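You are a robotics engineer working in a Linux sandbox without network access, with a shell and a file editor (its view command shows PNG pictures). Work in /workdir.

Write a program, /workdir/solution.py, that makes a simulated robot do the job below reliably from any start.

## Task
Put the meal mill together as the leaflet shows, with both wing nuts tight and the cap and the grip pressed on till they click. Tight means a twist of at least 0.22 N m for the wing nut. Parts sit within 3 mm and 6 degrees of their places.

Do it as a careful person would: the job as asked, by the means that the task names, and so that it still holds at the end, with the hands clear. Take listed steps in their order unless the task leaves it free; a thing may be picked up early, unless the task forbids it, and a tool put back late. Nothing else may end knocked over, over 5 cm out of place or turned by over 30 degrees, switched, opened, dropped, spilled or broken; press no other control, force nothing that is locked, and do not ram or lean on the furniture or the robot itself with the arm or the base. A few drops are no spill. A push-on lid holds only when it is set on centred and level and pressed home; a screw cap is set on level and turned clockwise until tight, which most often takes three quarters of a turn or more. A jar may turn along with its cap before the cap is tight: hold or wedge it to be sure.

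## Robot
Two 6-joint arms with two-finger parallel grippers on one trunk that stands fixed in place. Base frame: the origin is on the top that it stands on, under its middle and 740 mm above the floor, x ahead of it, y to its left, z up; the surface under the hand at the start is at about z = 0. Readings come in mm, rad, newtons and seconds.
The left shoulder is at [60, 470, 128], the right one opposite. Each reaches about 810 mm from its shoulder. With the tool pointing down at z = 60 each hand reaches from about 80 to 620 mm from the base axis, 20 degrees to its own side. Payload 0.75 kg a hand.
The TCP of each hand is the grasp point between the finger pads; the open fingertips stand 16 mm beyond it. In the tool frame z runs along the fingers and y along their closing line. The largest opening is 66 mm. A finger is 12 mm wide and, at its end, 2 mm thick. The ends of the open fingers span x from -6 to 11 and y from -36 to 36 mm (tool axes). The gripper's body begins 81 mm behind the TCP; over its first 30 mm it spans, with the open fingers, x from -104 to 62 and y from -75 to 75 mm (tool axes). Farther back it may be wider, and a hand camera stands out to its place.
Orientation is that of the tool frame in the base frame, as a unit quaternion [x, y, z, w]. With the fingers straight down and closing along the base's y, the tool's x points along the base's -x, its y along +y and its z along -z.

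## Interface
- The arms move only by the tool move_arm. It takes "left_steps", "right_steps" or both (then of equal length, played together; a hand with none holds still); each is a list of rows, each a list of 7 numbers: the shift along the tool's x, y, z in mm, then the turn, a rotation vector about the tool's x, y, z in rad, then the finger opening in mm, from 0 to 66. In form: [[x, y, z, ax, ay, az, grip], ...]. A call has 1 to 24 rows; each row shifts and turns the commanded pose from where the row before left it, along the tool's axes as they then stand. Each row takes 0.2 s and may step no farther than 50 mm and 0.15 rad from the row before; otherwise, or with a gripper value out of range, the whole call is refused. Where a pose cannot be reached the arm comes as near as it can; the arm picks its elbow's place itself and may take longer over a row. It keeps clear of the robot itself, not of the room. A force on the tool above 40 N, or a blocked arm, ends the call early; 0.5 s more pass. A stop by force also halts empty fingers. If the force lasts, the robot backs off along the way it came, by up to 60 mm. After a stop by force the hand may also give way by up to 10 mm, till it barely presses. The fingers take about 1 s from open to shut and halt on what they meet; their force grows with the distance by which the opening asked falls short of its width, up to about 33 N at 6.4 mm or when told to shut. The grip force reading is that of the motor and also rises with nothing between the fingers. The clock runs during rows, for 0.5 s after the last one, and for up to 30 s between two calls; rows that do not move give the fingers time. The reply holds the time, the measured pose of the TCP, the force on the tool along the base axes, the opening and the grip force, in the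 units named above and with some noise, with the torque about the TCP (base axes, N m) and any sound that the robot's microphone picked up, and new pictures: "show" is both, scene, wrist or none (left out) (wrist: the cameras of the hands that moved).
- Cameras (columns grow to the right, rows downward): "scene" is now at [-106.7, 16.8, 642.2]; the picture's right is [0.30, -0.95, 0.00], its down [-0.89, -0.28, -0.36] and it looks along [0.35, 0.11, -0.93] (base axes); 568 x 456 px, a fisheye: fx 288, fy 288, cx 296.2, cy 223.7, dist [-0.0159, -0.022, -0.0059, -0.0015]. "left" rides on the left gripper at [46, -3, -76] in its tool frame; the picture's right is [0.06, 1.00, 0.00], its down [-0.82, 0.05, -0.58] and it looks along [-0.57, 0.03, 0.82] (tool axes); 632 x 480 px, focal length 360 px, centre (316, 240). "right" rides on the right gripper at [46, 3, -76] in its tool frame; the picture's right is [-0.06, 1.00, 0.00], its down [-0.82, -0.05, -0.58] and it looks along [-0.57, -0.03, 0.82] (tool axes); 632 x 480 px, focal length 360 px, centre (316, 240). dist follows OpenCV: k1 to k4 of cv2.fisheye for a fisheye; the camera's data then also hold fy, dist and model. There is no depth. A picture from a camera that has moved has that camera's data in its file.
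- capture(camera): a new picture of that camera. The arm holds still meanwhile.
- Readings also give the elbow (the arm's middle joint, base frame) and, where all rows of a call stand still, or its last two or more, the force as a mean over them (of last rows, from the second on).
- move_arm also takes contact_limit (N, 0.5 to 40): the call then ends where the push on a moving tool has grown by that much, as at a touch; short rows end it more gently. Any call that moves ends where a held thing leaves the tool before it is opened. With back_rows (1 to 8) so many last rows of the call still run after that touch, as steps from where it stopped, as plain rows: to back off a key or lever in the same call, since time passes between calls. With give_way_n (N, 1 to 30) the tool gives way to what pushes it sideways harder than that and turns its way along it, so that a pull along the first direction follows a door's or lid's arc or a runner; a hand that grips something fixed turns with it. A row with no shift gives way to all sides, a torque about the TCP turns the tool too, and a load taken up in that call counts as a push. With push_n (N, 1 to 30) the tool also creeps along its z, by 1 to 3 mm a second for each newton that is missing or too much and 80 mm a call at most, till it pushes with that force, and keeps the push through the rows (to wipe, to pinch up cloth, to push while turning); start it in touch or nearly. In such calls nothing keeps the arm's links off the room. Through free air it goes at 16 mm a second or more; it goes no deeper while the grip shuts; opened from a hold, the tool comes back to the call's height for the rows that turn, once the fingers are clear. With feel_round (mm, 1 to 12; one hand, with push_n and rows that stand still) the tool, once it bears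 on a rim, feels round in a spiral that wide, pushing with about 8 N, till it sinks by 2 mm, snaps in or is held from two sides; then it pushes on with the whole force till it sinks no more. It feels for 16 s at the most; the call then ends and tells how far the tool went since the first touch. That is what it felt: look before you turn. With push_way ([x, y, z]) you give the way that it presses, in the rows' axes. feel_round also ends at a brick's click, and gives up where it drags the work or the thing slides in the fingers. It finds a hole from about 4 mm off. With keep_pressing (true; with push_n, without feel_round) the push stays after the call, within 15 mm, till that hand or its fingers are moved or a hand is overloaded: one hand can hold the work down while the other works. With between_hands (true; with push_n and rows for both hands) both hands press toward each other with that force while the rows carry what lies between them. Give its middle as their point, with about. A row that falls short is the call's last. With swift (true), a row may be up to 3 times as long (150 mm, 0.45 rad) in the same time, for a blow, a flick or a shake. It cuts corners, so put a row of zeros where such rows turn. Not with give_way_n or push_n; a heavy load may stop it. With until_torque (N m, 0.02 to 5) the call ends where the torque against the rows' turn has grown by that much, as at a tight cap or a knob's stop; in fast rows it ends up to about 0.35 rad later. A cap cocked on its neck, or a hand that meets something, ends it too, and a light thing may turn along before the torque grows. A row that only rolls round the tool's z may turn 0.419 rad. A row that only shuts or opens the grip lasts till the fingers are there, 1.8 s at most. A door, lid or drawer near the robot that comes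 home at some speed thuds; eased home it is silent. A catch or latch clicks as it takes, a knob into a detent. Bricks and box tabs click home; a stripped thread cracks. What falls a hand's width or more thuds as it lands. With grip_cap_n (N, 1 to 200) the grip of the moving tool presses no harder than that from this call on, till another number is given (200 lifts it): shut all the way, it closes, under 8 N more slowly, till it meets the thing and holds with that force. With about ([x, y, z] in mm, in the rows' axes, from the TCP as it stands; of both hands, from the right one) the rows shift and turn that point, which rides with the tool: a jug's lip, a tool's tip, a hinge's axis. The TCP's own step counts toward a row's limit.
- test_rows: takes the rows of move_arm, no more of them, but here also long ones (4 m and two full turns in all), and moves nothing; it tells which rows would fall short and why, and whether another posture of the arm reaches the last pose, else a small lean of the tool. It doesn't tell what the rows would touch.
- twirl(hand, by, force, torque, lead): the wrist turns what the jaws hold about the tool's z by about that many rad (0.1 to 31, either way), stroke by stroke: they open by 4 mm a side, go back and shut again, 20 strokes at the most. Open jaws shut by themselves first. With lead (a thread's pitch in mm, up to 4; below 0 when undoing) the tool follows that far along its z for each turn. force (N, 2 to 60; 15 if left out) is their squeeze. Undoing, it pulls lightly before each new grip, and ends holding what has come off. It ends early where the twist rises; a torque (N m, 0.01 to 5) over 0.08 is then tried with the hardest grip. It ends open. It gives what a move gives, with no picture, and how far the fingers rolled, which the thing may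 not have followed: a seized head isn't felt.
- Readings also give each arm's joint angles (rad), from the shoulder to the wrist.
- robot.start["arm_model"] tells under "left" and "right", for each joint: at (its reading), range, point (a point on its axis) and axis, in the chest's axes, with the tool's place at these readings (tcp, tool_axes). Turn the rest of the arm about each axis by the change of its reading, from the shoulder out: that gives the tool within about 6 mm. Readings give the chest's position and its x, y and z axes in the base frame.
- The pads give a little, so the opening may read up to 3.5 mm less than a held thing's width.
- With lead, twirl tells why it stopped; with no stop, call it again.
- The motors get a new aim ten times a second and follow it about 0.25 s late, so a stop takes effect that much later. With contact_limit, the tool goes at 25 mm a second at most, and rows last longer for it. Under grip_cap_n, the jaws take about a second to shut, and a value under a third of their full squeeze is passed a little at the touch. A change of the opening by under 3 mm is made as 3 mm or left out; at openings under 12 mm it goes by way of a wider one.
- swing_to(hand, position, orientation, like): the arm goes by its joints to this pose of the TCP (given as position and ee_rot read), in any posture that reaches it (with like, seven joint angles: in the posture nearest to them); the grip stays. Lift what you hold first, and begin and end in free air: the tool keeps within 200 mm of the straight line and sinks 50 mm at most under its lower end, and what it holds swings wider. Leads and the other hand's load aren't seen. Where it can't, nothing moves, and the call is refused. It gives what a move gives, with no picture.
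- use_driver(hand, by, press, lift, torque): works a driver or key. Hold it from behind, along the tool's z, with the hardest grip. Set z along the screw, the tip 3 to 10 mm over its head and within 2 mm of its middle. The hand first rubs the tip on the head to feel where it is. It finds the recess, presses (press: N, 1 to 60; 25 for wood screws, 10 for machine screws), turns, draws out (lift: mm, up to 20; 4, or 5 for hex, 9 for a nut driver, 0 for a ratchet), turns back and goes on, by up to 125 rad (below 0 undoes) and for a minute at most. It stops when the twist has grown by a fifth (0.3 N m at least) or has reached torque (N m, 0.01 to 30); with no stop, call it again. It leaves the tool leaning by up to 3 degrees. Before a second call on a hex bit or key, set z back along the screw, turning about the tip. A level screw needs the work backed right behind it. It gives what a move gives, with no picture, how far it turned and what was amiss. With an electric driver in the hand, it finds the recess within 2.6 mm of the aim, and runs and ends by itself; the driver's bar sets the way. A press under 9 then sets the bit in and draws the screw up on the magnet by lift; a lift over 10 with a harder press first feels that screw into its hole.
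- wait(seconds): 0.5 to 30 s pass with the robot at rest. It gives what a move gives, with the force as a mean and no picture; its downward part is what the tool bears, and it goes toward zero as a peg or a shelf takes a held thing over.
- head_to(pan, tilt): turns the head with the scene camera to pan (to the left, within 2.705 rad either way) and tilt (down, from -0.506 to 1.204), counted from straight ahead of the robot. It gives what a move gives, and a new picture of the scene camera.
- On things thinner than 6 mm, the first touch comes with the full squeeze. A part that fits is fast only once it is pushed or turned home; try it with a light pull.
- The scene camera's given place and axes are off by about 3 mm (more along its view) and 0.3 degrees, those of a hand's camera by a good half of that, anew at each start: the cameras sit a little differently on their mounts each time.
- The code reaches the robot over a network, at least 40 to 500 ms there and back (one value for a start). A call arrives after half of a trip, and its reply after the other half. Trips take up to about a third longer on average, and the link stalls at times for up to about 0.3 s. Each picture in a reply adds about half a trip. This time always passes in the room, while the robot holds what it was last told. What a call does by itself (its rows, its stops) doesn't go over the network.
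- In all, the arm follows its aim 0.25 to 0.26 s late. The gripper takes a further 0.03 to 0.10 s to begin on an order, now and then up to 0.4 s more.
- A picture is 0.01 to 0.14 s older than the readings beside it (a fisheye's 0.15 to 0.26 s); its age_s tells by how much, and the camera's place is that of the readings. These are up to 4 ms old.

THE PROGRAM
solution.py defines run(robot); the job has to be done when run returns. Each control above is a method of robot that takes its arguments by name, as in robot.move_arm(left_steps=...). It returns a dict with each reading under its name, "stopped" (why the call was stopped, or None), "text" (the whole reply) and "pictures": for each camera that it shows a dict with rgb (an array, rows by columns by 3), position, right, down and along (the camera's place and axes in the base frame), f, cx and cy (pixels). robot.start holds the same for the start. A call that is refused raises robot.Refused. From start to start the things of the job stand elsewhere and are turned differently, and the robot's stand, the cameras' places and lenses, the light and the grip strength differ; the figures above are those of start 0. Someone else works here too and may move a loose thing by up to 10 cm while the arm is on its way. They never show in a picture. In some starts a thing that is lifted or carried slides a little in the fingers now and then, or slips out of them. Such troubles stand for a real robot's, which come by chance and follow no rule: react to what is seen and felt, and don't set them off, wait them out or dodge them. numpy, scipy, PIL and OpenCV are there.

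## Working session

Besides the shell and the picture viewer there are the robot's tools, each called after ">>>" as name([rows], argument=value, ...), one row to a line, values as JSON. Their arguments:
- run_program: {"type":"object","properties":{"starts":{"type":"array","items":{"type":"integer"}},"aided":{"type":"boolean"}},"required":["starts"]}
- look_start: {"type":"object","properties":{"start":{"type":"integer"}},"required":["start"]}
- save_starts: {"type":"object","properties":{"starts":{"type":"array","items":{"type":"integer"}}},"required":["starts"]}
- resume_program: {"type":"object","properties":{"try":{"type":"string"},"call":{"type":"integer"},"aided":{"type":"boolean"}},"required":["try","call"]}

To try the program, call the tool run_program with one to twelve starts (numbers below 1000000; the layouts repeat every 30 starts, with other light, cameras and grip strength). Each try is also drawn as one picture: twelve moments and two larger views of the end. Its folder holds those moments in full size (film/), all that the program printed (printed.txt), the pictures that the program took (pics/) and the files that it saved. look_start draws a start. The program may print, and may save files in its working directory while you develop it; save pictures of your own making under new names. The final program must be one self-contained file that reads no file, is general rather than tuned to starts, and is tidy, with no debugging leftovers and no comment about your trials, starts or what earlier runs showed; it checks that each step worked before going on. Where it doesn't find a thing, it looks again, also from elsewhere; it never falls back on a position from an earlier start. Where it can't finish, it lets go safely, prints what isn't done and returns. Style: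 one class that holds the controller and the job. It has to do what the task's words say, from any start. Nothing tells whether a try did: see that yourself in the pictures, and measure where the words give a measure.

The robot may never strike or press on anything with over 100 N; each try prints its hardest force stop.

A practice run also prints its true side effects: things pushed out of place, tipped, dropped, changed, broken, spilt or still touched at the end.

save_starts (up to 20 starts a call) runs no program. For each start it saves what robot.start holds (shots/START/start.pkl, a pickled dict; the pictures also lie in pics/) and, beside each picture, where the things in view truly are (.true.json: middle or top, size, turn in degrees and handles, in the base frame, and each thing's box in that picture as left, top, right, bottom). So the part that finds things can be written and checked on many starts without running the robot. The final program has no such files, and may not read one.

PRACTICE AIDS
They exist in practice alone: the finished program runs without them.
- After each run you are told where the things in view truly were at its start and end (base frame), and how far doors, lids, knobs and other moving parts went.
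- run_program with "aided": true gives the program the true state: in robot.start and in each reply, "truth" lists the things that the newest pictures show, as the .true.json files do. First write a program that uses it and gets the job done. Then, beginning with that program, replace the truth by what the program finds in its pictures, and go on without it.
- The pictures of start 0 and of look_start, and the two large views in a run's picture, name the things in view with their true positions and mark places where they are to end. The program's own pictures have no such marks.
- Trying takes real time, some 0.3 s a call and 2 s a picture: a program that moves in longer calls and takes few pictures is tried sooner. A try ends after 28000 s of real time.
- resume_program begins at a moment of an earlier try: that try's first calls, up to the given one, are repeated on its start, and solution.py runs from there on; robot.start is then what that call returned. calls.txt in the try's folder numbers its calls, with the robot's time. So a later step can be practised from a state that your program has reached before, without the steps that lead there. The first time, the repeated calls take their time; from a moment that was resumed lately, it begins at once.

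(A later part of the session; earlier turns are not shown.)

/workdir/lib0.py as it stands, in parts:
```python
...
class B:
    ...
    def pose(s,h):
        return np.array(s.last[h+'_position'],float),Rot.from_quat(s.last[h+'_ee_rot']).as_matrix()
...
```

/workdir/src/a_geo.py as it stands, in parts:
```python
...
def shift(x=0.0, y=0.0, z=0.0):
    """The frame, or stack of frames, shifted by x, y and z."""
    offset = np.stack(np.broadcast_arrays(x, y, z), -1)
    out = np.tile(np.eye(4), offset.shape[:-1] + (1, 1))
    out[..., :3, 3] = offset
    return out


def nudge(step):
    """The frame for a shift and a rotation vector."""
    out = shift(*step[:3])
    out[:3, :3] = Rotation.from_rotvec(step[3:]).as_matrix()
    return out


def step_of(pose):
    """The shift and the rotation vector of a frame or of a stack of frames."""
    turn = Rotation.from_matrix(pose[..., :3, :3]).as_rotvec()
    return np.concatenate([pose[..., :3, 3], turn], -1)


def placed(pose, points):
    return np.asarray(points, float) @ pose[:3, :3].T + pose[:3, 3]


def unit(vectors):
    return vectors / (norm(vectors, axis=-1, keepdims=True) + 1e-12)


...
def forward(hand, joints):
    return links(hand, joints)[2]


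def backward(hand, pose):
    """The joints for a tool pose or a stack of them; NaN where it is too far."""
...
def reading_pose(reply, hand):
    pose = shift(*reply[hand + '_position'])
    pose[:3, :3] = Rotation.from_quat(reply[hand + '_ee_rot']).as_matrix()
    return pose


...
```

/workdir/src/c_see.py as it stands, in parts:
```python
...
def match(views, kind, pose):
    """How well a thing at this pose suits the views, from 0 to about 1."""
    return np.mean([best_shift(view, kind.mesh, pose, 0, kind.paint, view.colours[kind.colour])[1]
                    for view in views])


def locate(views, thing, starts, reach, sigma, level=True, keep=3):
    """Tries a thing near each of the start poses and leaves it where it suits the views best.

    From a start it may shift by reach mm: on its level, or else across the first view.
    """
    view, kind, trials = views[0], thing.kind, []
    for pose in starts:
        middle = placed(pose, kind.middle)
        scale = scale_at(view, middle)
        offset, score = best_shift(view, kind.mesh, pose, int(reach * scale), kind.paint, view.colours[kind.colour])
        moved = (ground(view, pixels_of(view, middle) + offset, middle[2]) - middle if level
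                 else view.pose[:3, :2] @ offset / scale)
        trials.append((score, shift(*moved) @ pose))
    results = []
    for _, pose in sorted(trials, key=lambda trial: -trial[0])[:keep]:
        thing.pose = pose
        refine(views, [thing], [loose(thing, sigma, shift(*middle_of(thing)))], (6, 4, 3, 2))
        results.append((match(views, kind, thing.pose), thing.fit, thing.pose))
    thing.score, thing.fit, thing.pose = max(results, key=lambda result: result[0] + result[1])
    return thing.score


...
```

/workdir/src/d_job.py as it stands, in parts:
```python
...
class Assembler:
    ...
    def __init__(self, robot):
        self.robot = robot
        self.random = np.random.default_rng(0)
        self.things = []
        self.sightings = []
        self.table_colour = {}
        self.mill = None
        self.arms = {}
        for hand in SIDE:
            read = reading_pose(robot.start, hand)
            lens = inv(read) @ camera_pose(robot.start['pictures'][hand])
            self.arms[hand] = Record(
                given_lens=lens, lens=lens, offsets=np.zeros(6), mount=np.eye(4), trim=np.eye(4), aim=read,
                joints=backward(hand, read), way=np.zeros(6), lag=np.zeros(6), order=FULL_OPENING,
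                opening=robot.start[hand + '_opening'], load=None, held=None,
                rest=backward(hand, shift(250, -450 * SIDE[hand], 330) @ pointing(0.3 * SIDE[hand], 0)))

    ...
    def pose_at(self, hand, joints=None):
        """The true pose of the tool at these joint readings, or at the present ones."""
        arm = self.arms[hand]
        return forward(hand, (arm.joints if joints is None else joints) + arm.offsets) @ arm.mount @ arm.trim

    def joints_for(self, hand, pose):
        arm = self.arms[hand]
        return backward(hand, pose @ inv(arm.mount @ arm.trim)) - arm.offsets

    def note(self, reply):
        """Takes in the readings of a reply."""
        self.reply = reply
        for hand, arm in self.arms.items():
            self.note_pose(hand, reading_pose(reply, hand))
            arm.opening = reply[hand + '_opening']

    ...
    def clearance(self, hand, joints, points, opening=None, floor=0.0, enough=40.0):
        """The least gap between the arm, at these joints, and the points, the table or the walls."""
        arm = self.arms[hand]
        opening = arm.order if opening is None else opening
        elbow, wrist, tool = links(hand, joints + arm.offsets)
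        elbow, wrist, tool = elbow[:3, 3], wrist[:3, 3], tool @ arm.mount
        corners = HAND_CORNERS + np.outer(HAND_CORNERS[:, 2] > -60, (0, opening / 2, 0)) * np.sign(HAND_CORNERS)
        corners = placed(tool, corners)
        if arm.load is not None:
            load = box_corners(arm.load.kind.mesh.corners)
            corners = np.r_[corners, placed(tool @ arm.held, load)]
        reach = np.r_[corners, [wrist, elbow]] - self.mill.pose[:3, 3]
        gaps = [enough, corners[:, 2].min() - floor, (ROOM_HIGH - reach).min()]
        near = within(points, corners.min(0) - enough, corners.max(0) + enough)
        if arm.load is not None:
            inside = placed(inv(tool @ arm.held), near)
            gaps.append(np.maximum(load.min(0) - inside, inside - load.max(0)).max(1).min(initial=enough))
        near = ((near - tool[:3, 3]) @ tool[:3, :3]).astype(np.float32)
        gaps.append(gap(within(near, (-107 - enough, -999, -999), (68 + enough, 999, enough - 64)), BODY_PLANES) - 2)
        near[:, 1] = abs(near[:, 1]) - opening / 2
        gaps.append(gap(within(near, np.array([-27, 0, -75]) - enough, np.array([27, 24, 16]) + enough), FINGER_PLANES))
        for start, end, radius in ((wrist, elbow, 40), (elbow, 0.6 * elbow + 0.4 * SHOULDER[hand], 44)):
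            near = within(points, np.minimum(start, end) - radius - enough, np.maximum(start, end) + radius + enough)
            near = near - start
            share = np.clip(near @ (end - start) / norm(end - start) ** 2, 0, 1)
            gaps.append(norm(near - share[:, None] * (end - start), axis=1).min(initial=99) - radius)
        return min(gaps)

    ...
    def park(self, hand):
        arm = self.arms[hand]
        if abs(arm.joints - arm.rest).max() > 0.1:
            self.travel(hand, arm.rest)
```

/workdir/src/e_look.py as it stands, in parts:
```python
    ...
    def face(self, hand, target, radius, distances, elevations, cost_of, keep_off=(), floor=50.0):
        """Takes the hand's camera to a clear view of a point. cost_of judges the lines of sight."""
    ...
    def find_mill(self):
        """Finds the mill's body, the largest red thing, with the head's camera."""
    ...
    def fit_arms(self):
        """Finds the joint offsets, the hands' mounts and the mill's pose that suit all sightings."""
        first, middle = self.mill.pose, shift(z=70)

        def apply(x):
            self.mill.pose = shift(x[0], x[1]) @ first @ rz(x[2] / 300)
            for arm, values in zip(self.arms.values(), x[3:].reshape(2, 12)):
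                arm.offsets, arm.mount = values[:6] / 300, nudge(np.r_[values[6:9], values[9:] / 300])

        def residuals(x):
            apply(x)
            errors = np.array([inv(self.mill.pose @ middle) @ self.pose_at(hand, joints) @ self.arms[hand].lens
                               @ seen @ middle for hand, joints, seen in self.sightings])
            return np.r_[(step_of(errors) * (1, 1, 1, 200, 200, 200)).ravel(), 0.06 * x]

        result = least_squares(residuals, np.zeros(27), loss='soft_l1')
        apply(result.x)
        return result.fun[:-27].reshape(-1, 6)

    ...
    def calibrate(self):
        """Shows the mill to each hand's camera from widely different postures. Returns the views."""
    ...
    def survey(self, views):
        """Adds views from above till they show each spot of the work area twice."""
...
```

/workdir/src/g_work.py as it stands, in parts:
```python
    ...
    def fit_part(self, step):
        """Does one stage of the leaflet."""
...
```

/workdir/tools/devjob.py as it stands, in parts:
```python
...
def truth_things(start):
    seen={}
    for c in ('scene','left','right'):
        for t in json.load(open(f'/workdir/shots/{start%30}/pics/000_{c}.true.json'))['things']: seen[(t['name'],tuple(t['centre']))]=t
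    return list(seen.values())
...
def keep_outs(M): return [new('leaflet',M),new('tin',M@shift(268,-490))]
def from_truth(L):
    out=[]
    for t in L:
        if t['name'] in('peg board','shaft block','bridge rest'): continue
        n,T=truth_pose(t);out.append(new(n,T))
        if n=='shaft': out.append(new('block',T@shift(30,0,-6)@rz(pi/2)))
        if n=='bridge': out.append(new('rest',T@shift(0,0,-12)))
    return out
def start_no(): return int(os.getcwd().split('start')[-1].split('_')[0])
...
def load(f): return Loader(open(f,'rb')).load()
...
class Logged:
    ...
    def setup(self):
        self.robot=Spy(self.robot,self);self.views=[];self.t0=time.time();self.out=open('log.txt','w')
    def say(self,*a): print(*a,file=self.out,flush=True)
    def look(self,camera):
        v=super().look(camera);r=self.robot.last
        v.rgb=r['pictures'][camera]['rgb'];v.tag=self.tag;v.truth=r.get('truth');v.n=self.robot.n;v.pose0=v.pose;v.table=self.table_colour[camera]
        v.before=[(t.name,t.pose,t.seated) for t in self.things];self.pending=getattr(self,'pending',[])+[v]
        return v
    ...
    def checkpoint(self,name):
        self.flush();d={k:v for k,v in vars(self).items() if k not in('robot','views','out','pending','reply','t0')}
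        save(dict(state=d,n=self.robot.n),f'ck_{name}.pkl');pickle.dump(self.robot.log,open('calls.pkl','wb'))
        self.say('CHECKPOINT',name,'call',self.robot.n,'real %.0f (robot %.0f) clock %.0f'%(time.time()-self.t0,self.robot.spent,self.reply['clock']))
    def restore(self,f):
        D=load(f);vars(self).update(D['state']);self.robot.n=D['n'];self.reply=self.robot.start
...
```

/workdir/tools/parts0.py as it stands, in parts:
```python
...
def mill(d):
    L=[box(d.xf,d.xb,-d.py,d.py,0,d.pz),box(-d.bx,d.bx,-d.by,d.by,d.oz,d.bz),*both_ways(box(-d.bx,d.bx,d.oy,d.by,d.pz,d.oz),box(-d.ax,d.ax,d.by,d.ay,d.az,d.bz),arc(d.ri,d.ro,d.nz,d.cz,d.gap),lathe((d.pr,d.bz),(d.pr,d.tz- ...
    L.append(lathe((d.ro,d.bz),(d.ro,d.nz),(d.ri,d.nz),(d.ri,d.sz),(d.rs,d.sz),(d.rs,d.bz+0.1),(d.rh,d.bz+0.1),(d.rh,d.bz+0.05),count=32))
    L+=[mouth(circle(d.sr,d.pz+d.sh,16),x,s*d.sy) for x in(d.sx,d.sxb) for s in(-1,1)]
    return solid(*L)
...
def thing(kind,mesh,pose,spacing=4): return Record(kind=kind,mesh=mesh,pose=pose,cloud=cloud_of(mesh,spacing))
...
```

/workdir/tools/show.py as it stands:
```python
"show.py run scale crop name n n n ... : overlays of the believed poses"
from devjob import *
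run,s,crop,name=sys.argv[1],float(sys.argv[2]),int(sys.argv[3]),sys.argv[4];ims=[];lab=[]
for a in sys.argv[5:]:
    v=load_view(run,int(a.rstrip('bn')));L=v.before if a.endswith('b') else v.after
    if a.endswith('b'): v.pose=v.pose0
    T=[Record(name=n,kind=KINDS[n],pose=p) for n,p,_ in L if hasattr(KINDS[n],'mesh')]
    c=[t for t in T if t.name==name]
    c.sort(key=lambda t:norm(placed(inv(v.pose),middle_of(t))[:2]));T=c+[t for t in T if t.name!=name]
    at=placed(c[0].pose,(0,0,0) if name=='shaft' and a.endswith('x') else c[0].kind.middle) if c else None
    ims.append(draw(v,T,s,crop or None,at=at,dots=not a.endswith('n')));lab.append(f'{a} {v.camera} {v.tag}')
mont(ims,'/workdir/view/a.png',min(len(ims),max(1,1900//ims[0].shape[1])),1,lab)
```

```bash
cd /workdir && python - <<'E'
import re
def sub(f,a,b,n=1):
    s=open(f).read();assert a in s,(f,a);open(f,'w').write(s.replace(a,b) if n==0 else s.replace(a,b,n))
sub('src/d_job.py',"offsets=np.zeros(6), mount=np.eye(4), trim=np.eye(4), aim=read,\n                joints=","base=np.eye(4), offsets=np.zeros(6), mount=np.eye(4), trim=np.eye(4),\n                aim=read, joints=")
sub('src/d_job.py',"return forward(hand, (arm.joints if joints is None else joints) + arm.offsets) @ arm.mount @ arm.trim","joints = arm.joints if joints is None else joints\n        return arm.base @ forward(hand, joints + arm.offsets) @ arm.mount @ arm.trim")
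sub('src/d_job.py',"backward(hand, pose @ inv(arm.mount @ arm.trim))","backward(hand, inv(arm.base) @ pose @ inv(arm.mount @ arm.trim))")
sub('src/d_job.py',"elbow[:3, 3], wrist[:3, 3], tool @ arm.mount\n","elbow[:3, 3], wrist[:3, 3], arm.base @ tool @ arm.mount\n")
sub('src/e_look.py',"""            for arm, values in zip(self.arms.values(), x[3:].reshape(2, 12)):
                arm.offsets, arm.mount = values[:6] / 300, nudge(np.r_[values[6:9], values[9:] / 300])
""","""            for (hand, arm), (offsets, mount, base) in zip(self.arms.items(), x[3:].reshape(2, 3, 6)):
                shoulder = shift(*SHOULDER[hand])
                arm.offsets, arm.mount = offsets / 300, nudge(mount / (1, 1, 1, 300, 300, 300))
                arm.base = shoulder @ nudge(base / (3, 3, 3, 1500, 1500, 1500)) @ inv(shoulder)
""")
sub('src/e_look.py',"np.zeros(27)","np.zeros(39)")
sub('src/e_look.py',"result.fun[:-27]","result.fun[:-39]")
sub('src/c_see.py',"""        results.append((match(views, kind, thing.pose), thing.fit, thing.pose))
    thing.score, thing.fit, thing.pose = max(results, key=lambda result: result[0] + result[1])""","""        results.append(((match(views, kind, thing.pose) + thing.fit) / 2, thing.fit, thing.pose))
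    thing.score, thing.fit, thing.pose = max(results, key=lambda result: result[0])""")
E
echo '{"last":5}' > cfg.json; grep -n "0.35\|0.25" src/e_look.py src/g_work.py | head -20
```

```text
src/e_look.py:194:                cover[norm(choices - choices[best], axis=1) < 0.25] = False
src/e_look.py:220:                              for roll in (-0.5, -0.25, 0, 0.25, 0.5) for nod in (-0.3, 0, 0.3)]
src/e_look.py:222:                return thing.score > 0.35
src/g_work.py:10:        for nod in (0, -0.15, 0.15, -0.35, 0.35):
src/g_work.py:78:        if thing.score < 0.25:
```

>>> run_program(starts=[0])

```text
start 0: the program ran to its end; ended at 348 s after 138 calls; force stops 0; side effects: none; picture: runs/014_start0/film.png
truly, at the start (base frame, mm): meal pan middle [182.0, -166.0, 17.0], turned -11.0 degrees; mill shaft middle [110.0, 101.0, 104.0], turned -65.0 degrees; cone burr middle [290.0, -228.0, 17.0], turned 63.0 degrees; ring burr middle [52.0, -144.0, 14.0], turned -121.0 degrees; feed worm middle [246.0, -434.0, 16.0], turned 166.0 degrees; hopper middle [395.0, 190.0, 33.0], turned -90.0 degrees; spacer middle [325.0, 68.0, 10.0], turned 69.0 degrees; spacer middle [267.0, 361.0, 22.0], turned 140.0 degrees; bridge middle [547.0, -212.0, 17.0], turned -71.0 degrees; bush middle [209.0, 371.0, 23.0], turned -16.0 degrees; setting ring middle [350.0, -308.0, 7.0], turned -178.0 degrees; crank middle [522.0, -38.0, 23.0], turned 129.0 degrees; wing nut middle [158.0, 282.0, 8.0], turned -94.0 degrees; wing nut middle [356.0, 435.0, 8.0], turned 10.0 degrees; crank grip middle [335.0, 342.0, 15.0], turned -82.0 degrees; shaft cap middle [152.0, -295.0, 10.0], turned 66.0 degrees
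truly, at the end (base frame, mm): meal pan middle [318.0, -31.0, 25.0], turned -87.0 degrees; mill shaft middle [340.0, -30.0, 150.0], turned -87.0 degrees; cone burr middle [290.0, -228.0, 17.0], turned 63.0 degrees; ring burr middle [52.0, -144.0, 14.0], turned -121.0 degrees; feed worm middle [246.0, -434.0, 16.0], turned 166.0 degrees; hopper middle [395.0, 190.0, 33.0], turned -90.0 degrees; spacer middle [325.0, 68.0, 10.0], turned 69.0 degrees; spacer middle [267.0, 361.0, 22.0], turned 140.0 degrees; bridge middle [547.0, -212.0, 17.0], turned -71.0 degrees; bush middle [209.0, 371.0, 23.0], turned -16.0 degrees; setting ring middle [350.0, -308.0, 7.0], turned -178.0 degrees; crank middle [522.0, -38.0, 23.0], turned 129.0 degrees; wing nut middle [158.0, 282.0, 8.0], turned -94.0 degrees; wing nut middle [356.0, 435.0, 8.0], turned 10.0 degrees; crank grip middle [335.0, 342.0, 15.0], turned -82.0 degrees; shaft cap middle [152.0, -295.0, 10.0], turned 66.0 degrees
```

```bash
cd /workdir && tail -n +18 runs/014_start0/log.txt | cut -c1-220; cat runs/014_start0/printed.txt | tail -5
```

```text
left_joint angles: [0.873, 0.164, 0.0, 1.1, 0.002, 1.904, 0.869]
left_elbow: [129.1, 386.9, 414.0]
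righ [-0.44  1.25  2.47  0.    0.   -0.  ]
misfit 18 [0.3  0.51 0.49 0.3  0.35 0.29]
views 28
CHECKPOINT 0 call 71 real 147 (robot 138) clock 197
STAGE 0 shaft
    74 inspect shaft          d=[-0.7 -1.4  0.1] r=[ 0.   0.  -2.5] fit 0.60 sc 0.43 open [66.0, 66.0] [74]
  plan shaft right pitch -12 final True moves 1 drop 0 to [0. 0. 0.] 0.0s
    80 pre-grasp              d=[ 1.6  3.6 -1.4] r=[-0.   0.1 -0.4] fit 0.43 sc 0.48 open [66.0, 23.6] [80]
    84 grasp                  d=[0.8 0.7 1.6] r=[ 0.4 -0.  -0. ] fit 0.00 sc 0.00 open [66.0, 23.6] 
    87 in hand                d=[-0.4  0.9  0.1] r=[0.2 0.5 0.7] fit 0.47 sc 0.48 open [66.0, 8.8] [87]
    91 sighted                d=[ 2.4  2.4 -1.8] r=[-0.3 -0.1  1.3] fit 0.50 sc 0.48 open [66.0, 8.8] [91]
    93 settled 0.37           d=[ 0.2  1.  -0.2] r=[ 0.3 -0.  -0.4] fit 0.50 sc 0.48 open [66.0, 8.8] 
    94 gate 20 short 6.4      d=[1.  1.  6.4] r=[ 0.5 -0.3  0.1] fit 0.50 sc 0.48 open [66.0, 8.8] 
    96 sighted                d=[ 3.2 -0.8  1.8] r=[ 0.2 -0.4  0.3] fit 0.47 sc 0.48 open [66.0, 8.8] [96]
   101 settled 0.11           d=[-0.1 -0.  -0.2] r=[-0.  0.  0.] fit 0.47 sc 0.48 open [66.0, 8.8] 
   102 gate 20 short -3.0     d=[-1.  -1.1 -3. ] r=[-0.4  0.3  0. ] fit 0.47 sc 0.48 open [66.0, 8.8] 
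   104 seat short 0.6         d=[-0.8 -0.5 -1.9] r=[-0.1  0.2 -0. ] fit 0.47 sc 0.48 open [66.0, 8.8] 
   107 seated                 d=[ 0.2  0.4 -0.6] r=[ 0.  -0.1  2.6] fit 0.58 sc 0.48 open [66.0, 18.8] [107]
CHECKPOINT 1 call 107 real 209 (robot 199) clock 272
STAGE 1 pan
   110 inspect pan            d=[2.9 1.4 0.2] r=[0.  0.1 0.4] fit 0.56 sc 0.54 open [66.0, 66.0] [110]
  plan pan right pitch -15 final True moves 1 drop 0 to [0. 0. 0.] 0.1s
   113 pre-grasp              d=[-1.9  0.8  0.2] r=[0.1 0.  0.6] fit 0.44 sc 0.49 open [66.0, 23.8] [113]
   115 grasp                  d=[ 0.1 -0.8 -0.7] r=[-0.2 -0.1  0.2] fit 0.00 sc 0.00 open [66.0, 23.8] 
   118 in hand                d=[1.6 0.3 0.6] r=[0.8 0.6 0. ] fit 0.44 sc 0.49 open [66.0, 11.0] [118]
   124 sighted                d=[2.4 0.8 1.8] r=[ 1.4 -1.  -0.5] fit 0.42 sc 0.49 open [66.0, 11.0] [124]
   129 settled 0.64           d=[-0.9 -0.6  0.4] r=[-0.1 -0.4  0.1] fit 0.42 sc 0.49 open [66.0, 11.0] 
   130 gate 94 short 0.4      d=[-0.4 -0.1 -0.6] r=[-0.2  0.2  0. ] fit 0.42 sc 0.49 open [66.0, 11.0] 
   132 seat short 6.4         d=[-3.9  0.3  0.7] r=[-0.   0.4 -0.1] fit 0.42 sc 0.49 open [66.0, 11.0] 
   135 seated                 d=[0.  0.2 0.1] r=[-0.1 -0.   0.7] fit 0.23 sc 0.49 open [66.0, 18.0] [135]
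CHECKPOINT 2 call 135 real 268 (robot 256) clock 339
STAGE 2 cone burr
   138 inspect cone burr      d=[ 4.4 -7.9 34. ] r=[ 119.2 -134.9    0. ] fit 0.14 sc 0.29 open [66.0, 65.6] [138]
FAILED
CHECKPOINT end call 138 real 274 (robot 261) clock 347
```

View /workdir/runs/014_start0/film.png

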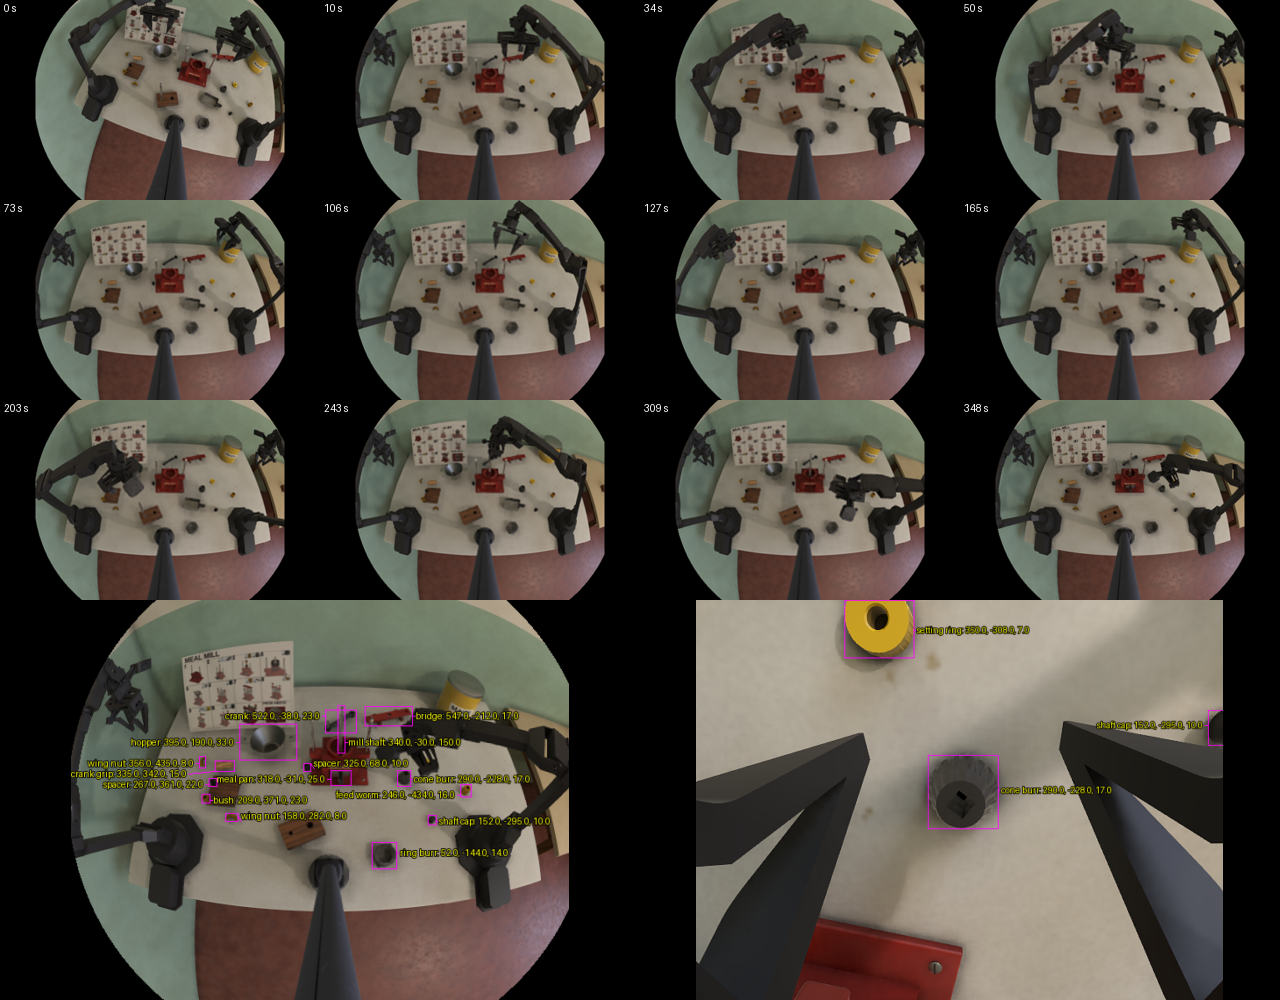

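```bash
cd /workdir && python tools/show.py 014 1.5 0 pan 135 135n 124 138n && cp view/a.png view/b.png; python tools/show.py 014 4 500 "cone burr" 138n 138b 138; python - <<'E'
import sys;sys.path[:0]=['tools']
from devjob import *
S=load('runs/014_start0/ck_2.pkl')['state'];print(S['mill'].pose)
for h,a in S['arms'].items(): print(h,a.offsets*1000,step_of(a.mount)*[1,1,1,1000,1000,1000],step_of(a.base)*[1,1,1,1000,1000,1000])
E
```

```text
[[  1.    -0.01  -0.   342.29]
 [  0.01   1.    -0.   -28.5 ]
 [  0.     0.     1.     0.  ]
 [  0.     0.     0.     1.  ]]
left [-10.6    7.94   7.08  13.09   3.7    3.92] [ 0.51 -0.16 -4.44  0.48 -1.62 -3.92] [ 1.58  0.58 -0.84 -1.07 -9.74  0.42]
right [-0.67  7.51 -5.02 15.61 -7.44  6.71] [ 1.28 -0.38 -3.64 -1.71 -0.61  6.71] [-0.35  0.52  4.42  8.19  2.18 -0.02]
```

View /workdir/view/b.png

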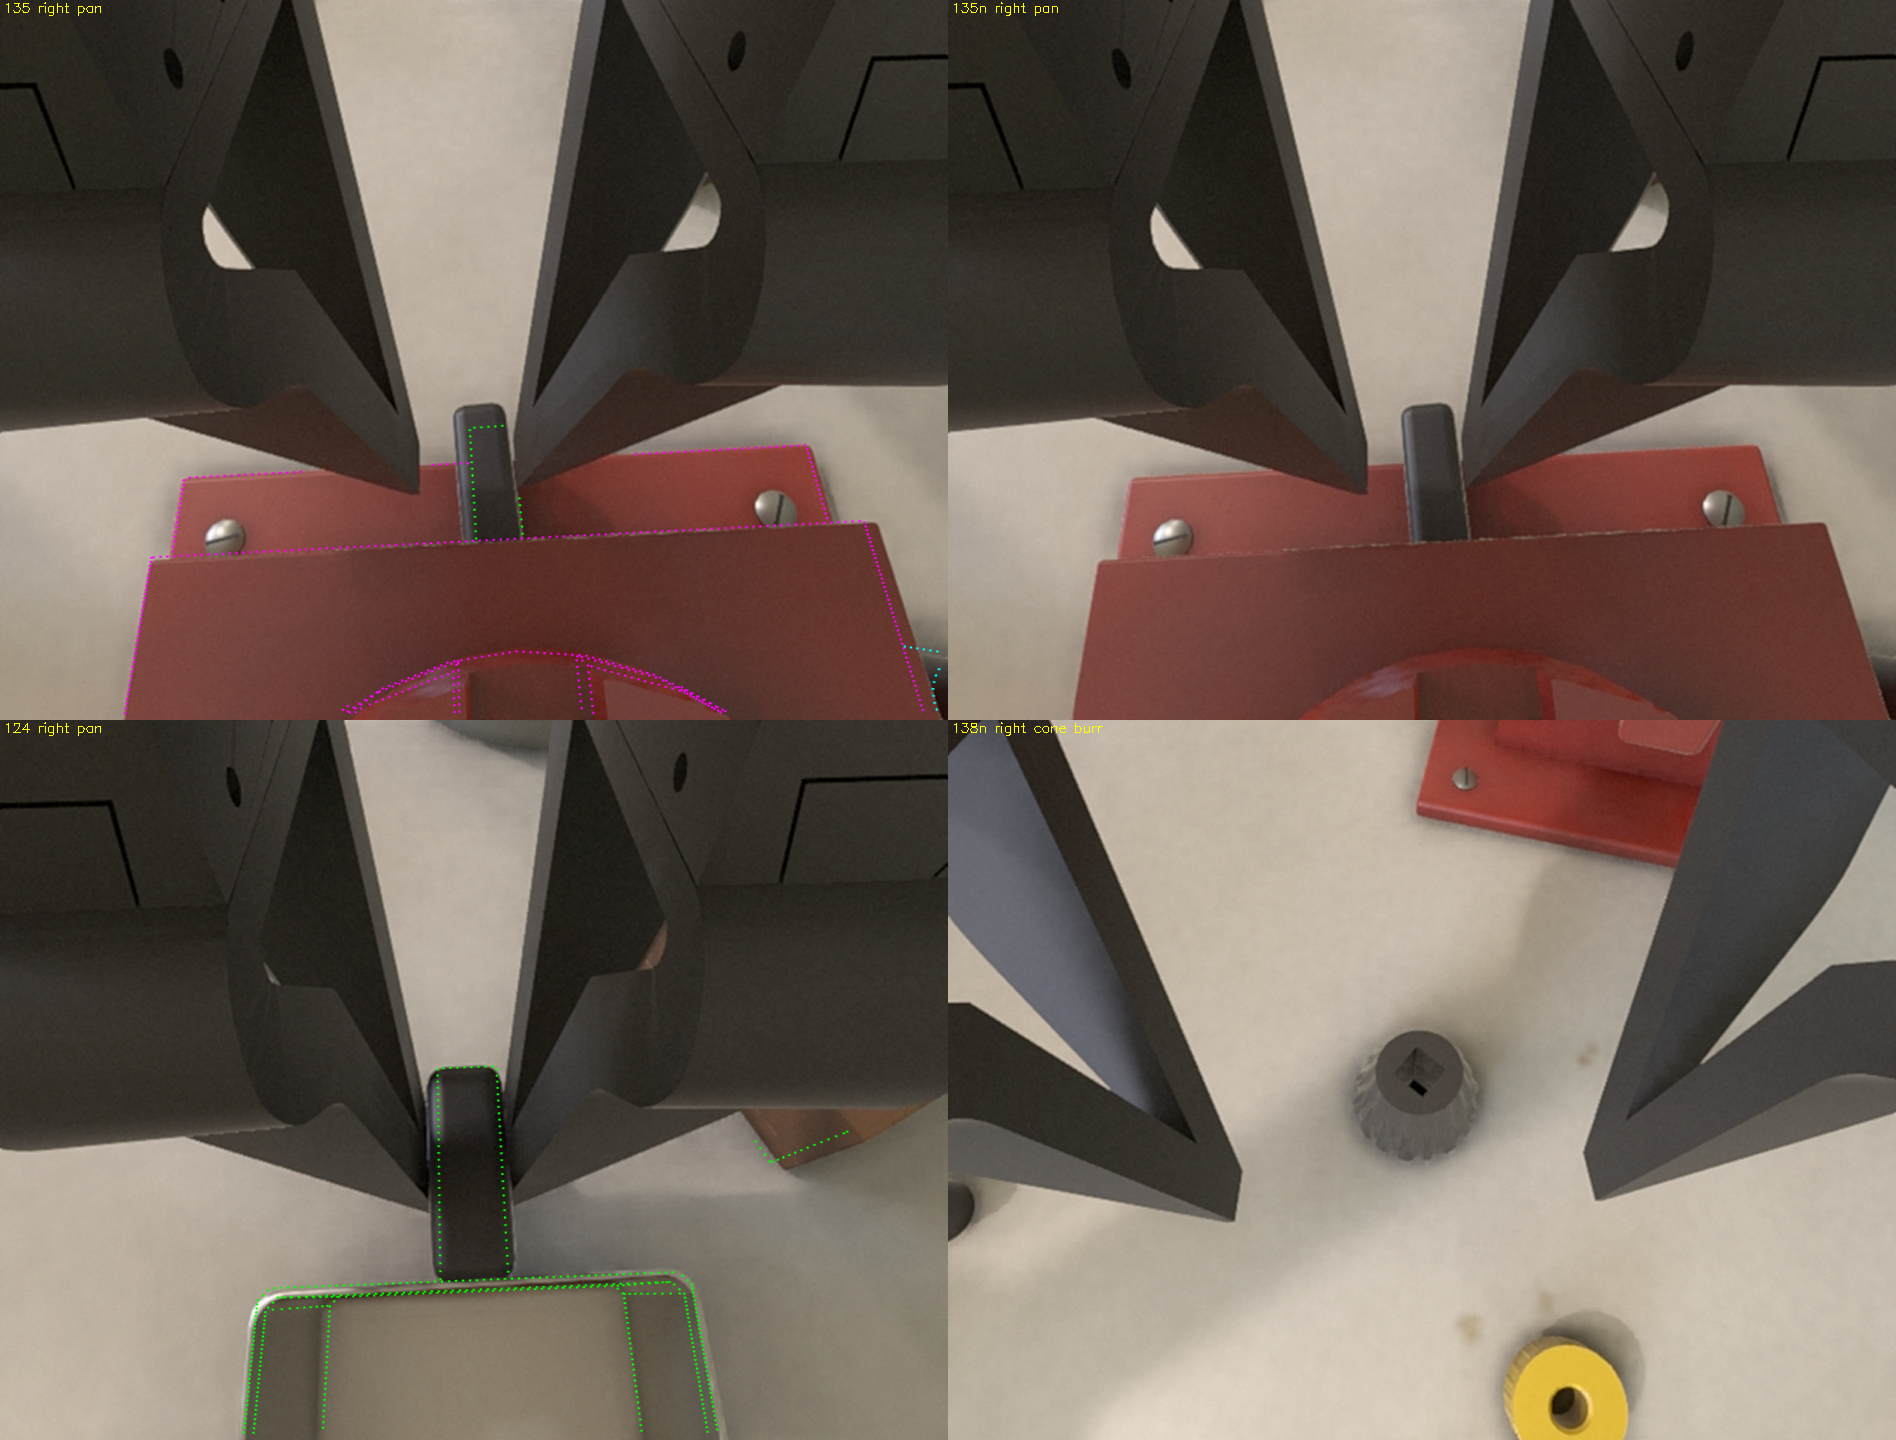

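View /workdir/view/a.png

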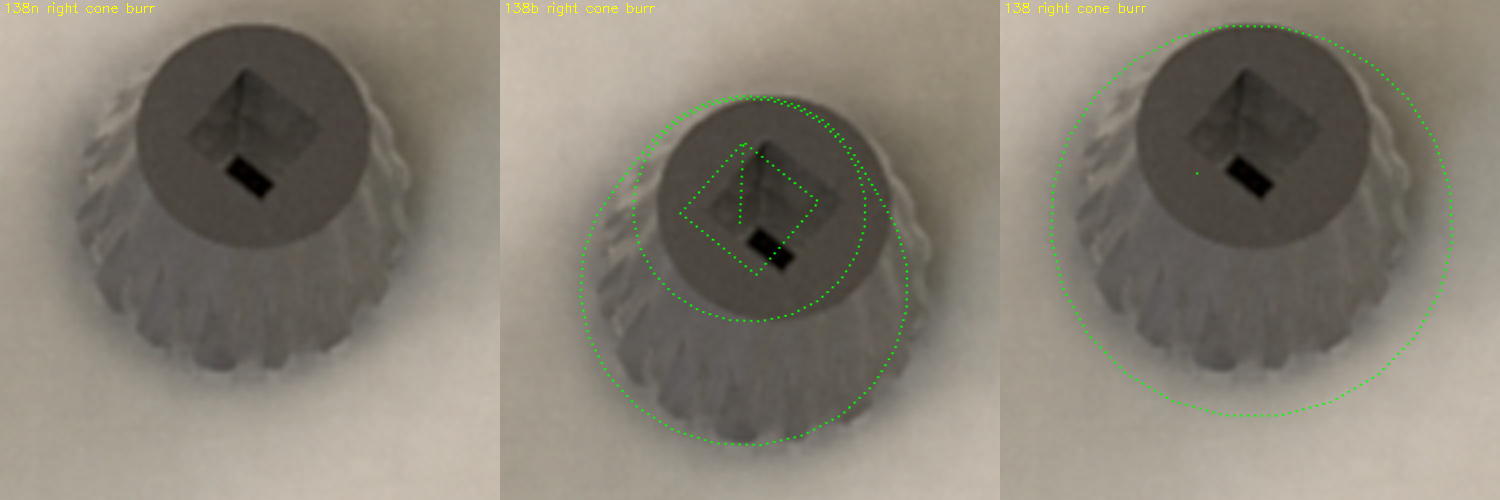

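```bash
cd /workdir && cat > solution.py <<'E'
import sys
sys.path[:0]=['/workdir','/workdir/tools']
from devjob import *
class Dev(Logged,Assembler): pass
def run(robot):
    a=Dev(robot);a.setup();cfg=json.load(open('/workdir/cfg.json'));first=0
    try:
        if cfg.get('restore'):
            a.restore(glob.glob('/workdir/runs/%s*'%cfg['restore'])[0]+'/ck_%s.pkl'%cfg.get('ck',cfg['first']));first=cfg['first']
        else:
            a.find_mill();a.things+=keep_outs(a.mill.pose)
            for h in SIDE:
                arm=a.arms[h];r=robot.start
                a.note(a.robot.swing_to(hand=h,position=list(r[h+'_position']),orientation=list(r[h+'_ee_rot']),like=list(r[h+'_joint angles'])))
            for h in SIDE: a.park(h)
            a.tag='cal';V=a.calibrate();a.say('misfit',len(a.misfit),np.sqrt((a.misfit**2).mean(0)))
            a.tag='survey';V=a.survey(V);a.say('views',len(V))
            a.things+=from_truth(truth_things(start_no()))
        if cfg.get('pre'): exec(open('/workdir/'+cfg['pre']).read(),{**globals(),'a':a})
        for i,st in list(enumerate(STAGES))[first:cfg.get('last',99)]:
            a.checkpoint(i);a.tag=st.name;a.say('STAGE',i,st.name)
            if not a.fit_part(st): a.say('FAILED');break
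        else: a.checkpoint(cfg.get('last',99))
        if cfg.get('post'): exec(open('/workdir/'+cfg['post']).read(),{**globals(),'a':a})
    finally:
        a.checkpoint('end')
E
mkdir -p ex; cat > ex/pre.py <<'E'
M=a.mill.pose
ok=a.face('right',placed(M,(-20,0,25)),70,(170,220,270),(10,18,25,32),lambda r:3*abs(unit(r)[:,1])+3*abs(unit(r)[:,2])-3*unit(r)[:,0]+norm(r,axis=1)/200,floor=15)
v=a.look('right');a.say(ok,v.n,v.pose[:3,3]-M[:3,3])
STAGES[1].seat=shift(-5,0,7.5)@rz(-pi/2)
E
cat > ex/post.py <<'E'
M=a.mill.pose
ok=a.face('right',placed(M,(-20,0,25)),70,(170,220,270),(10,18,25,32),lambda r:3*abs(unit(r)[:,1])+3*abs(unit(r)[:,2])-3*unit(r)[:,0]+norm(r,axis=1)/200,floor=15)
v=a.look('right');a.say(ok,v.n,v.pose[:3,3]-M[:3,3])
E
echo '{"restore":"014","first":1,"last":2,"pre":"ex/pre.py","post":"ex/post.py"}' > cfg.json
```

```text
(no output)
```

>>> resume_program(try="runs/014_start0", call=107)

```text
start 0: the program crashed; ended at 273 s after 0 calls; force stops 0; side effects: none; picture: runs/015_start0/film.png
truly, at the start (base frame, mm): meal pan middle [182.0, -166.0, 17.0], turned -11.0 degrees; mill shaft middle [110.0, 101.0, 104.0], turned -65.0 degrees; cone burr middle [290.0, -228.0, 17.0], turned 63.0 degrees; ring burr middle [52.0, -144.0, 14.0], turned -121.0 degrees; feed worm middle [246.0, -434.0, 16.0], turned 166.0 degrees; hopper middle [395.0, 190.0, 33.0], turned -90.0 degrees; spacer middle [325.0, 68.0, 10.0], turned 69.0 degrees; spacer middle [267.0, 361.0, 22.0], turned 140.0 degrees; bridge middle [547.0, -212.0, 17.0], turned -71.0 degrees; bush middle [209.0, 371.0, 23.0], turned -16.0 degrees; setting ring middle [350.0, -308.0, 7.0], turned -178.0 degrees; crank middle [522.0, -38.0, 23.0], turned 129.0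 degrees; wing nut middle [158.0, 282.0, 8.0], turned -94.0 degrees; wing nut middle [356.0, 435.0, 8.0], turned 10.0 degrees; crank grip middle [335.0, 342.0, 15.0], turned -82.0 degrees; shaft cap middle [152.0, -295.0, 10.0], turned 66.0 degrees
truly, at the end (base frame, mm): meal pan middle [182.0, -166.0, 17.0], turned -11.0 degrees; mill shaft middle [340.0, -30.0, 150.0], turned -87.0 degrees; cone burr middle [290.0, -228.0, 17.0], turned 63.0 degrees; ring burr middle [52.0, -144.0, 14.0], turned -121.0 degrees; feed worm middle [246.0, -434.0, 16.0], turned 166.0 degrees; hopper middle [395.0, 190.0, 33.0], turned -90.0 degrees; spacer middle [325.0, 68.0, 10.0], turned 69.0 degrees; spacer middle [267.0, 361.0, 22.0], turned 140.0 degrees; bridge middle [547.0, -212.0, 17.0], turned -71.0 degrees; bush middle [209.0, 371.0, 23.0], turned -16.0 degrees; setting ring middle [350.0, -308.0, 7.0], turned -178.0 degrees; crank middle [522.0, -38.0, 23.0], turned 129.0 degrees; wing nut middle [158.0, 282.0, 8.0], turned -94.0 degrees; wing nut middle [356.0, 435.0, 8.0], turned 10.0 degrees; crank grip middle [335.0, 342.0, 15.0], turned -82.0 degrees; shaft cap middle [152.0, -295.0, 10.0], turned 66.0 degrees
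Traceback (most recent call last):
  File "solution.py", line 6, in run
    a=Dev(robot);a.setup();cfg=json.load(open('/workdir/cfg.json'));first=0
  File "full.py", line 725, in __init__
    lens = inv(read) @ camera_pose(robot.start['pictures'][hand])
                                   ~~~~~~~~~~~~~~~~~~~~~~~^^^^^^
KeyError: 'left'
```

```bash
cd /workdir && python - <<'E'
s=open('solution.py').read()
s=s.replace("a=Dev(robot);a.setup();cfg=json.load(open('/workdir/cfg.json'));first=0","cfg=json.load(open('/workdir/cfg.json'));first=0\n    if cfg.get('restore'): a=Dev.__new__(Dev);a.robot=robot\n    else: a=Dev(robot)\n    a.setup()")
open('solution.py','w').write(s)
E
```

```text
(no output)
```

>>> resume_program(try="runs/014_start0", call=107)

```text
start 0: the program ran to its end; ended at 352 s after 34 calls; force stops 0; side effects: none; picture: runs/016_start0/film.png
truly, at the start (base frame, mm): meal pan middle [182.0, -166.0, 17.0], turned -11.0 degrees; mill shaft middle [110.0, 101.0, 104.0], turned -65.0 degrees; cone burr middle [290.0, -228.0, 17.0], turned 63.0 degrees; ring burr middle [52.0, -144.0, 14.0], turned -121.0 degrees; feed worm middle [246.0, -434.0, 16.0], turned 166.0 degrees; hopper middle [395.0, 190.0, 33.0], turned -90.0 degrees; spacer middle [325.0, 68.0, 10.0], turned 69.0 degrees; spacer middle [267.0, 361.0, 22.0], turned 140.0 degrees; bridge middle [547.0, -212.0, 17.0], turned -71.0 degrees; bush middle [209.0, 371.0, 23.0], turned -16.0 degrees; setting ring middle [350.0, -308.0, 7.0], turned -178.0 degrees; crank middle [522.0, -38.0, 23.0], turned 129.0 degrees; wing nut middle [158.0, 282.0, 8.0], turned -94.0 degrees; wing nut middle [356.0, 435.0, 8.0], turned 10.0 degrees; crank grip middle [335.0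, 342.0, 15.0], turned -82.0 degrees; shaft cap middle [152.0, -295.0, 10.0], turned 66.0 degrees
truly, at the end (base frame, mm): meal pan middle [493.0, -330.0, 17.0], turned -156.0 degrees; mill shaft middle [340.0, -30.0, 150.0], turned -87.0 degrees; cone burr middle [290.0, -228.0, 17.0], turned 63.0 degrees; ring burr middle [52.0, -144.0, 14.0], turned -121.0 degrees; feed worm middle [246.0, -434.0, 16.0], turned 166.0 degrees; hopper middle [395.0, 190.0, 33.0], turned -90.0 degrees; spacer middle [325.0, 68.0, 10.0], turned 69.0 degrees; spacer middle [267.0, 361.0, 22.0], turned 140.0 degrees; bridge middle [547.0, -212.0, 17.0], turned -71.0 degrees; bush middle [209.0, 371.0, 23.0], turned -16.0 degrees; setting ring middle [350.0, -308.0, 7.0], turned -178.0 degrees; crank middle [522.0, -38.0, 23.0], turned 129.0 degrees; wing nut middle [158.0, 282.0, 8.0], turned -94.0 degrees; wing nut middle [356.0, 435.0, 8.0], turned 10.0 degrees; crank grip middle [335.0, 342.0, 15.0], turned -82.0 degrees; shaft block middle [123.0, 73.0, 13.0], turned -65.0 degrees
```

```bash
cd /workdir && cut -c1-150 runs/016_start0/log.txt; python tools/show.py 016 1.5 0 mill $(ls runs/016_start0/v | head -1 | sed 's/^0*//;s/.pkl//')
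```

```text
True 110 [-221.68    9.64  121.83]
CHECKPOINT 1 call 110 real 8 (robot 7) clock 282
STAGE 1 pan
   112 inspect pan            d=[ 2.2  0.1 -0. ] r=[ 0.  -0.  -0.1] fit 0.54 sc 0.52 open [66.0, 66.0] [112]
  plan pan right pitch 15 final False moves 2 drop 0 to [ 465. -368.    0.] 0.4s
   115 pre-grasp              d=[-0.2 -0.7  0.7] r=[ 0.1 -0.1  0.4] fit 0.44 sc 0.42 open [66.0, 23.8] [115]
   117 grasp                  d=[-0.2 -0.4 -0.8] r=[-0.3  0.1 -0.1] fit 0.00 sc 0.00 open [66.0, 23.8] 
   120 in hand                d=[ 0.6 -2.2  0.9] r=[ 0.1 -0.1 -0. ] fit 0.43 sc 0.42 open [66.0, 11.0] [120]
   125 set down               d=[ 1.7 -0.  -0.2] r=[ 0.2 -0.2 -0.1] fit 0.55 sc 0.42 open [66.0, 11.0] [123]
   129 inspect pan            d=[2.3 0.1 0.7] r=[ 0.  -0.   0.1] fit 0.61 sc 0.58 open [66.0, 65.6] [129]
  plan pan right pitch 35 final True moves 1 drop 2 to [-0.  0.  0.] 0.2s
   132 pre-grasp              d=[ 0.6  1.  -2.8] r=[0.  0.1 0.4] fit 0.50 sc 0.48 open [66.0, 23.8] [132]
   134 grasp                  d=[ 0.  -0.4  0.4] r=[0.1 0.  0.1] fit 0.00 sc 0.00 open [66.0, 23.8] 
   137 in hand                d=[0.5 2.1 1. ] r=[ 0.1 -0.3 -0.1] fit 0.43 sc 0.48 open [66.0, 11.0] [137]
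   [138 move_arm] stopped in row 6 (right hand): the held thing left the tool; the commanded pose is now the measured one 
  travel failed right [ 1.54  0.44  1.65 -0.69  1.15  1.83]
FAILED
True 141 [-270.26  -56.96  113.32]
CHECKPOINT end call 141 real 72 (robot 69) clock 351
```

View /workdir/view/a.png

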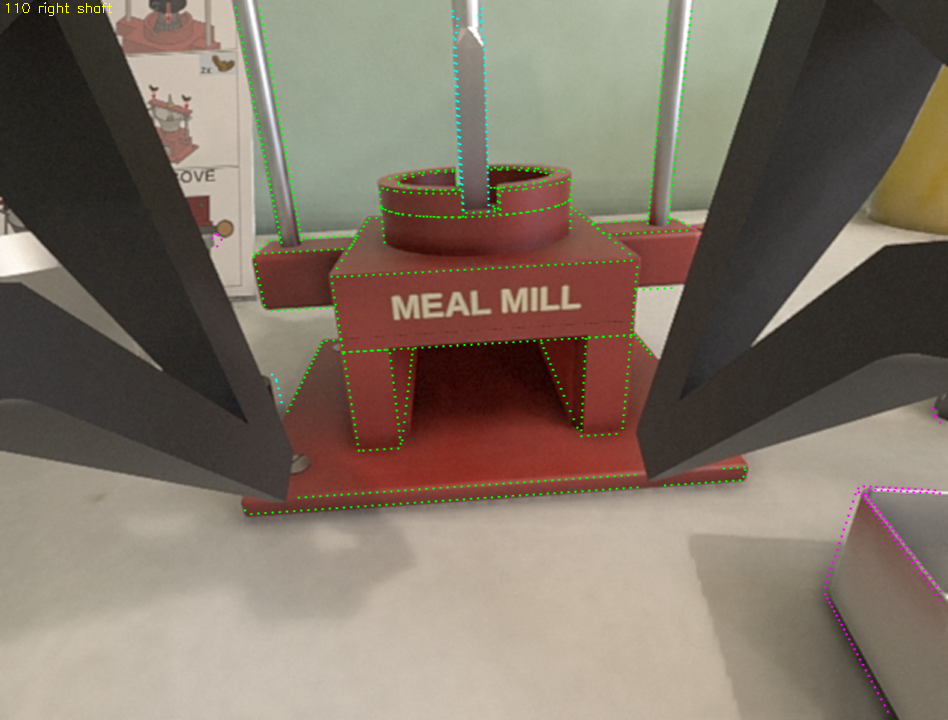

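```bash
cd /workdir && python - <<'E'
s=open('solution.py').read()
s=s.replace("first=0\n","first=0\n    if cfg.get('raw'): return exec(open('/workdir/'+cfg['raw']).read(),{**globals(),'robot':robot})\n",1)
open('solution.py','w').write(s)
E
cat > ex/raw.py <<'E'
r=robot.start;T=reading_pose(r,'right');d=T[:3,:3].T@[1,0,0]
print(r['right_position'],r['right_wrist_force'])
for k in range(4):
    r=robot.move_arm(right_steps=[[*(d*2),0,0,0,0]]*2+[[0]*7]*2);print(r['right_position'],r['right_wrist_force'],r['stopped'])
r=robot.move_arm(right_steps=[[*(-d*4),0,0,0,0]]*4);print(r['right_position'],r['right_wrist_force'],r['stopped'])
E
echo '{"raw":"ex/raw.py"}' > cfg.json
```

```text
(no output)
```

>>> resume_program(try="runs/014_start0", call=132)

```text
start 0: the program ran to its end; ended at 344 s after 5 calls; force stops 1, the hardest at 40 N; side effects: quern pan is still touched; picture: runs/017_start0/film.png
truly, at the start (base frame, mm): meal pan middle [182.0, -166.0, 17.0], turned -11.0 degrees; mill shaft middle [110.0, 101.0, 104.0], turned -65.0 degrees; cone burr middle [290.0, -228.0, 17.0], turned 63.0 degrees; ring burr middle [52.0, -144.0, 14.0], turned -121.0 degrees; feed worm middle [246.0, -434.0, 16.0], turned 166.0 degrees; hopper middle [395.0, 190.0, 33.0], turned -90.0 degrees; spacer middle [325.0, 68.0, 10.0], turned 69.0 degrees; spacer middle [267.0, 361.0, 22.0], turned 140.0 degrees; bridge middle [547.0, -212.0, 17.0], turned -71.0 degrees; bush middle [209.0, 371.0, 23.0], turned -16.0 degrees; setting ring middle [350.0, -308.0, 7.0], turned -178.0 degrees; crank middle [522.0, -38.0, 23.0], turned 129.0 degrees; wing nut middle [158.0, 282.0, 8.0], turned -94.0 degrees; wing nut middle [356.0, 435.0, 8.0], turned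 10.0 degrees; crank grip middle [335.0, 342.0, 15.0], turned -82.0 degrees; shaft cap middle [152.0, -295.0, 10.0], turned 66.0 degrees
truly, at the end (base frame, mm): meal pan middle [234.0, -28.0, 24.0], turned -90.0 degrees; mill shaft middle [340.0, -30.0, 150.0], turned -87.0 degrees; ring burr middle [52.0, -144.0, 14.0], turned -121.0 degrees; feed worm middle [246.0, -434.0, 16.0], turned 166.0 degrees; hopper middle [395.0, 190.0, 33.0], turned -90.0 degrees; spacer middle [325.0, 68.0, 10.0], turned 69.0 degrees; spacer middle [267.0, 361.0, 22.0], turned 140.0 degrees; bridge middle [547.0, -212.0, 17.0], turned -71.0 degrees; bush middle [209.0, 371.0, 23.0], turned -16.0 degrees; crank middle [522.0, -38.0, 23.0], turned 129.0 degrees; wing nut middle [158.0, 282.0, 8.0], turned -94.0 degrees; wing nut middle [356.0, 435.0, 8.0], turned 10.0 degrees; crank grip middle [335.0, 342.0, 15.0], turned -82.0 degrees; shaft cap middle [152.0, -295.0, 10.0], turned 66.0 degrees; shaft block middle [123.0, 73.0, 13.0], turned -65.0 degrees; peg board middle [246.0, 325.0, 10.0], turned -94.0 degrees
[193.8, -29.3, 27.9] [-4.4, -5.7, 2.4]
[193.9, -29.4, 28.0] [-6.5, -6.5, 2.4] None
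[193.9, -29.4, 28.0] [-7.7, -9.1, 1.8] None
[193.8, -29.4, 28.1] [-11.0, -14.0, 4.0] None
[193.8, -29.3, 28.3] [-12.8, -15.8, 4.2] None
[193.7, -29.2, 28.4] [-2.8, -1.2, 3.8] None
```

```bash
cd /workdir && cat runs/017*/printed.txt
```

```text
[193.8, -29.3, 27.9] [-4.4, -5.7, 2.4]
[193.9, -29.4, 28.0] [-6.5, -6.5, 2.4] None
[193.9, -29.4, 28.0] [-7.7, -9.1, 1.8] None
[193.8, -29.4, 28.1] [-11.0, -14.0, 4.0] None
[193.8, -29.3, 28.3] [-12.8, -15.8, 4.2] None
[193.7, -29.2, 28.4] [-2.8, -1.2, 3.8] None
```

```bash
cd /workdir && ls runs/017*/film | tail -3; python -c "
import cv2;i=cv2.imread('runs/017_start0/film.png');cv2.imwrite('view/a.png',i[600:,640:])"; grep -n "" runs/017*/calls.txt | tail -14 | cut -c1-200
```

```text
09_344s.png
10_344s.png
11_344s.png
124:124 316.1 s capture
125:125 318.9 s move_arm
126:126 321.2 s move_arm
127:127 323.6 s move_arm
128:128 326.0 s move_arm
129:129 328.3 s move_arm
130:130 330.3 s move_arm
131:131 333.4 s move_arm
132:132 335.0 s move_arm
133:133 336.7 s move_arm
134:134 338.5 s move_arm
135:135 340.2 s move_arm
136:136 342.1 s move_arm
137:137 343.8 s move_arm
```

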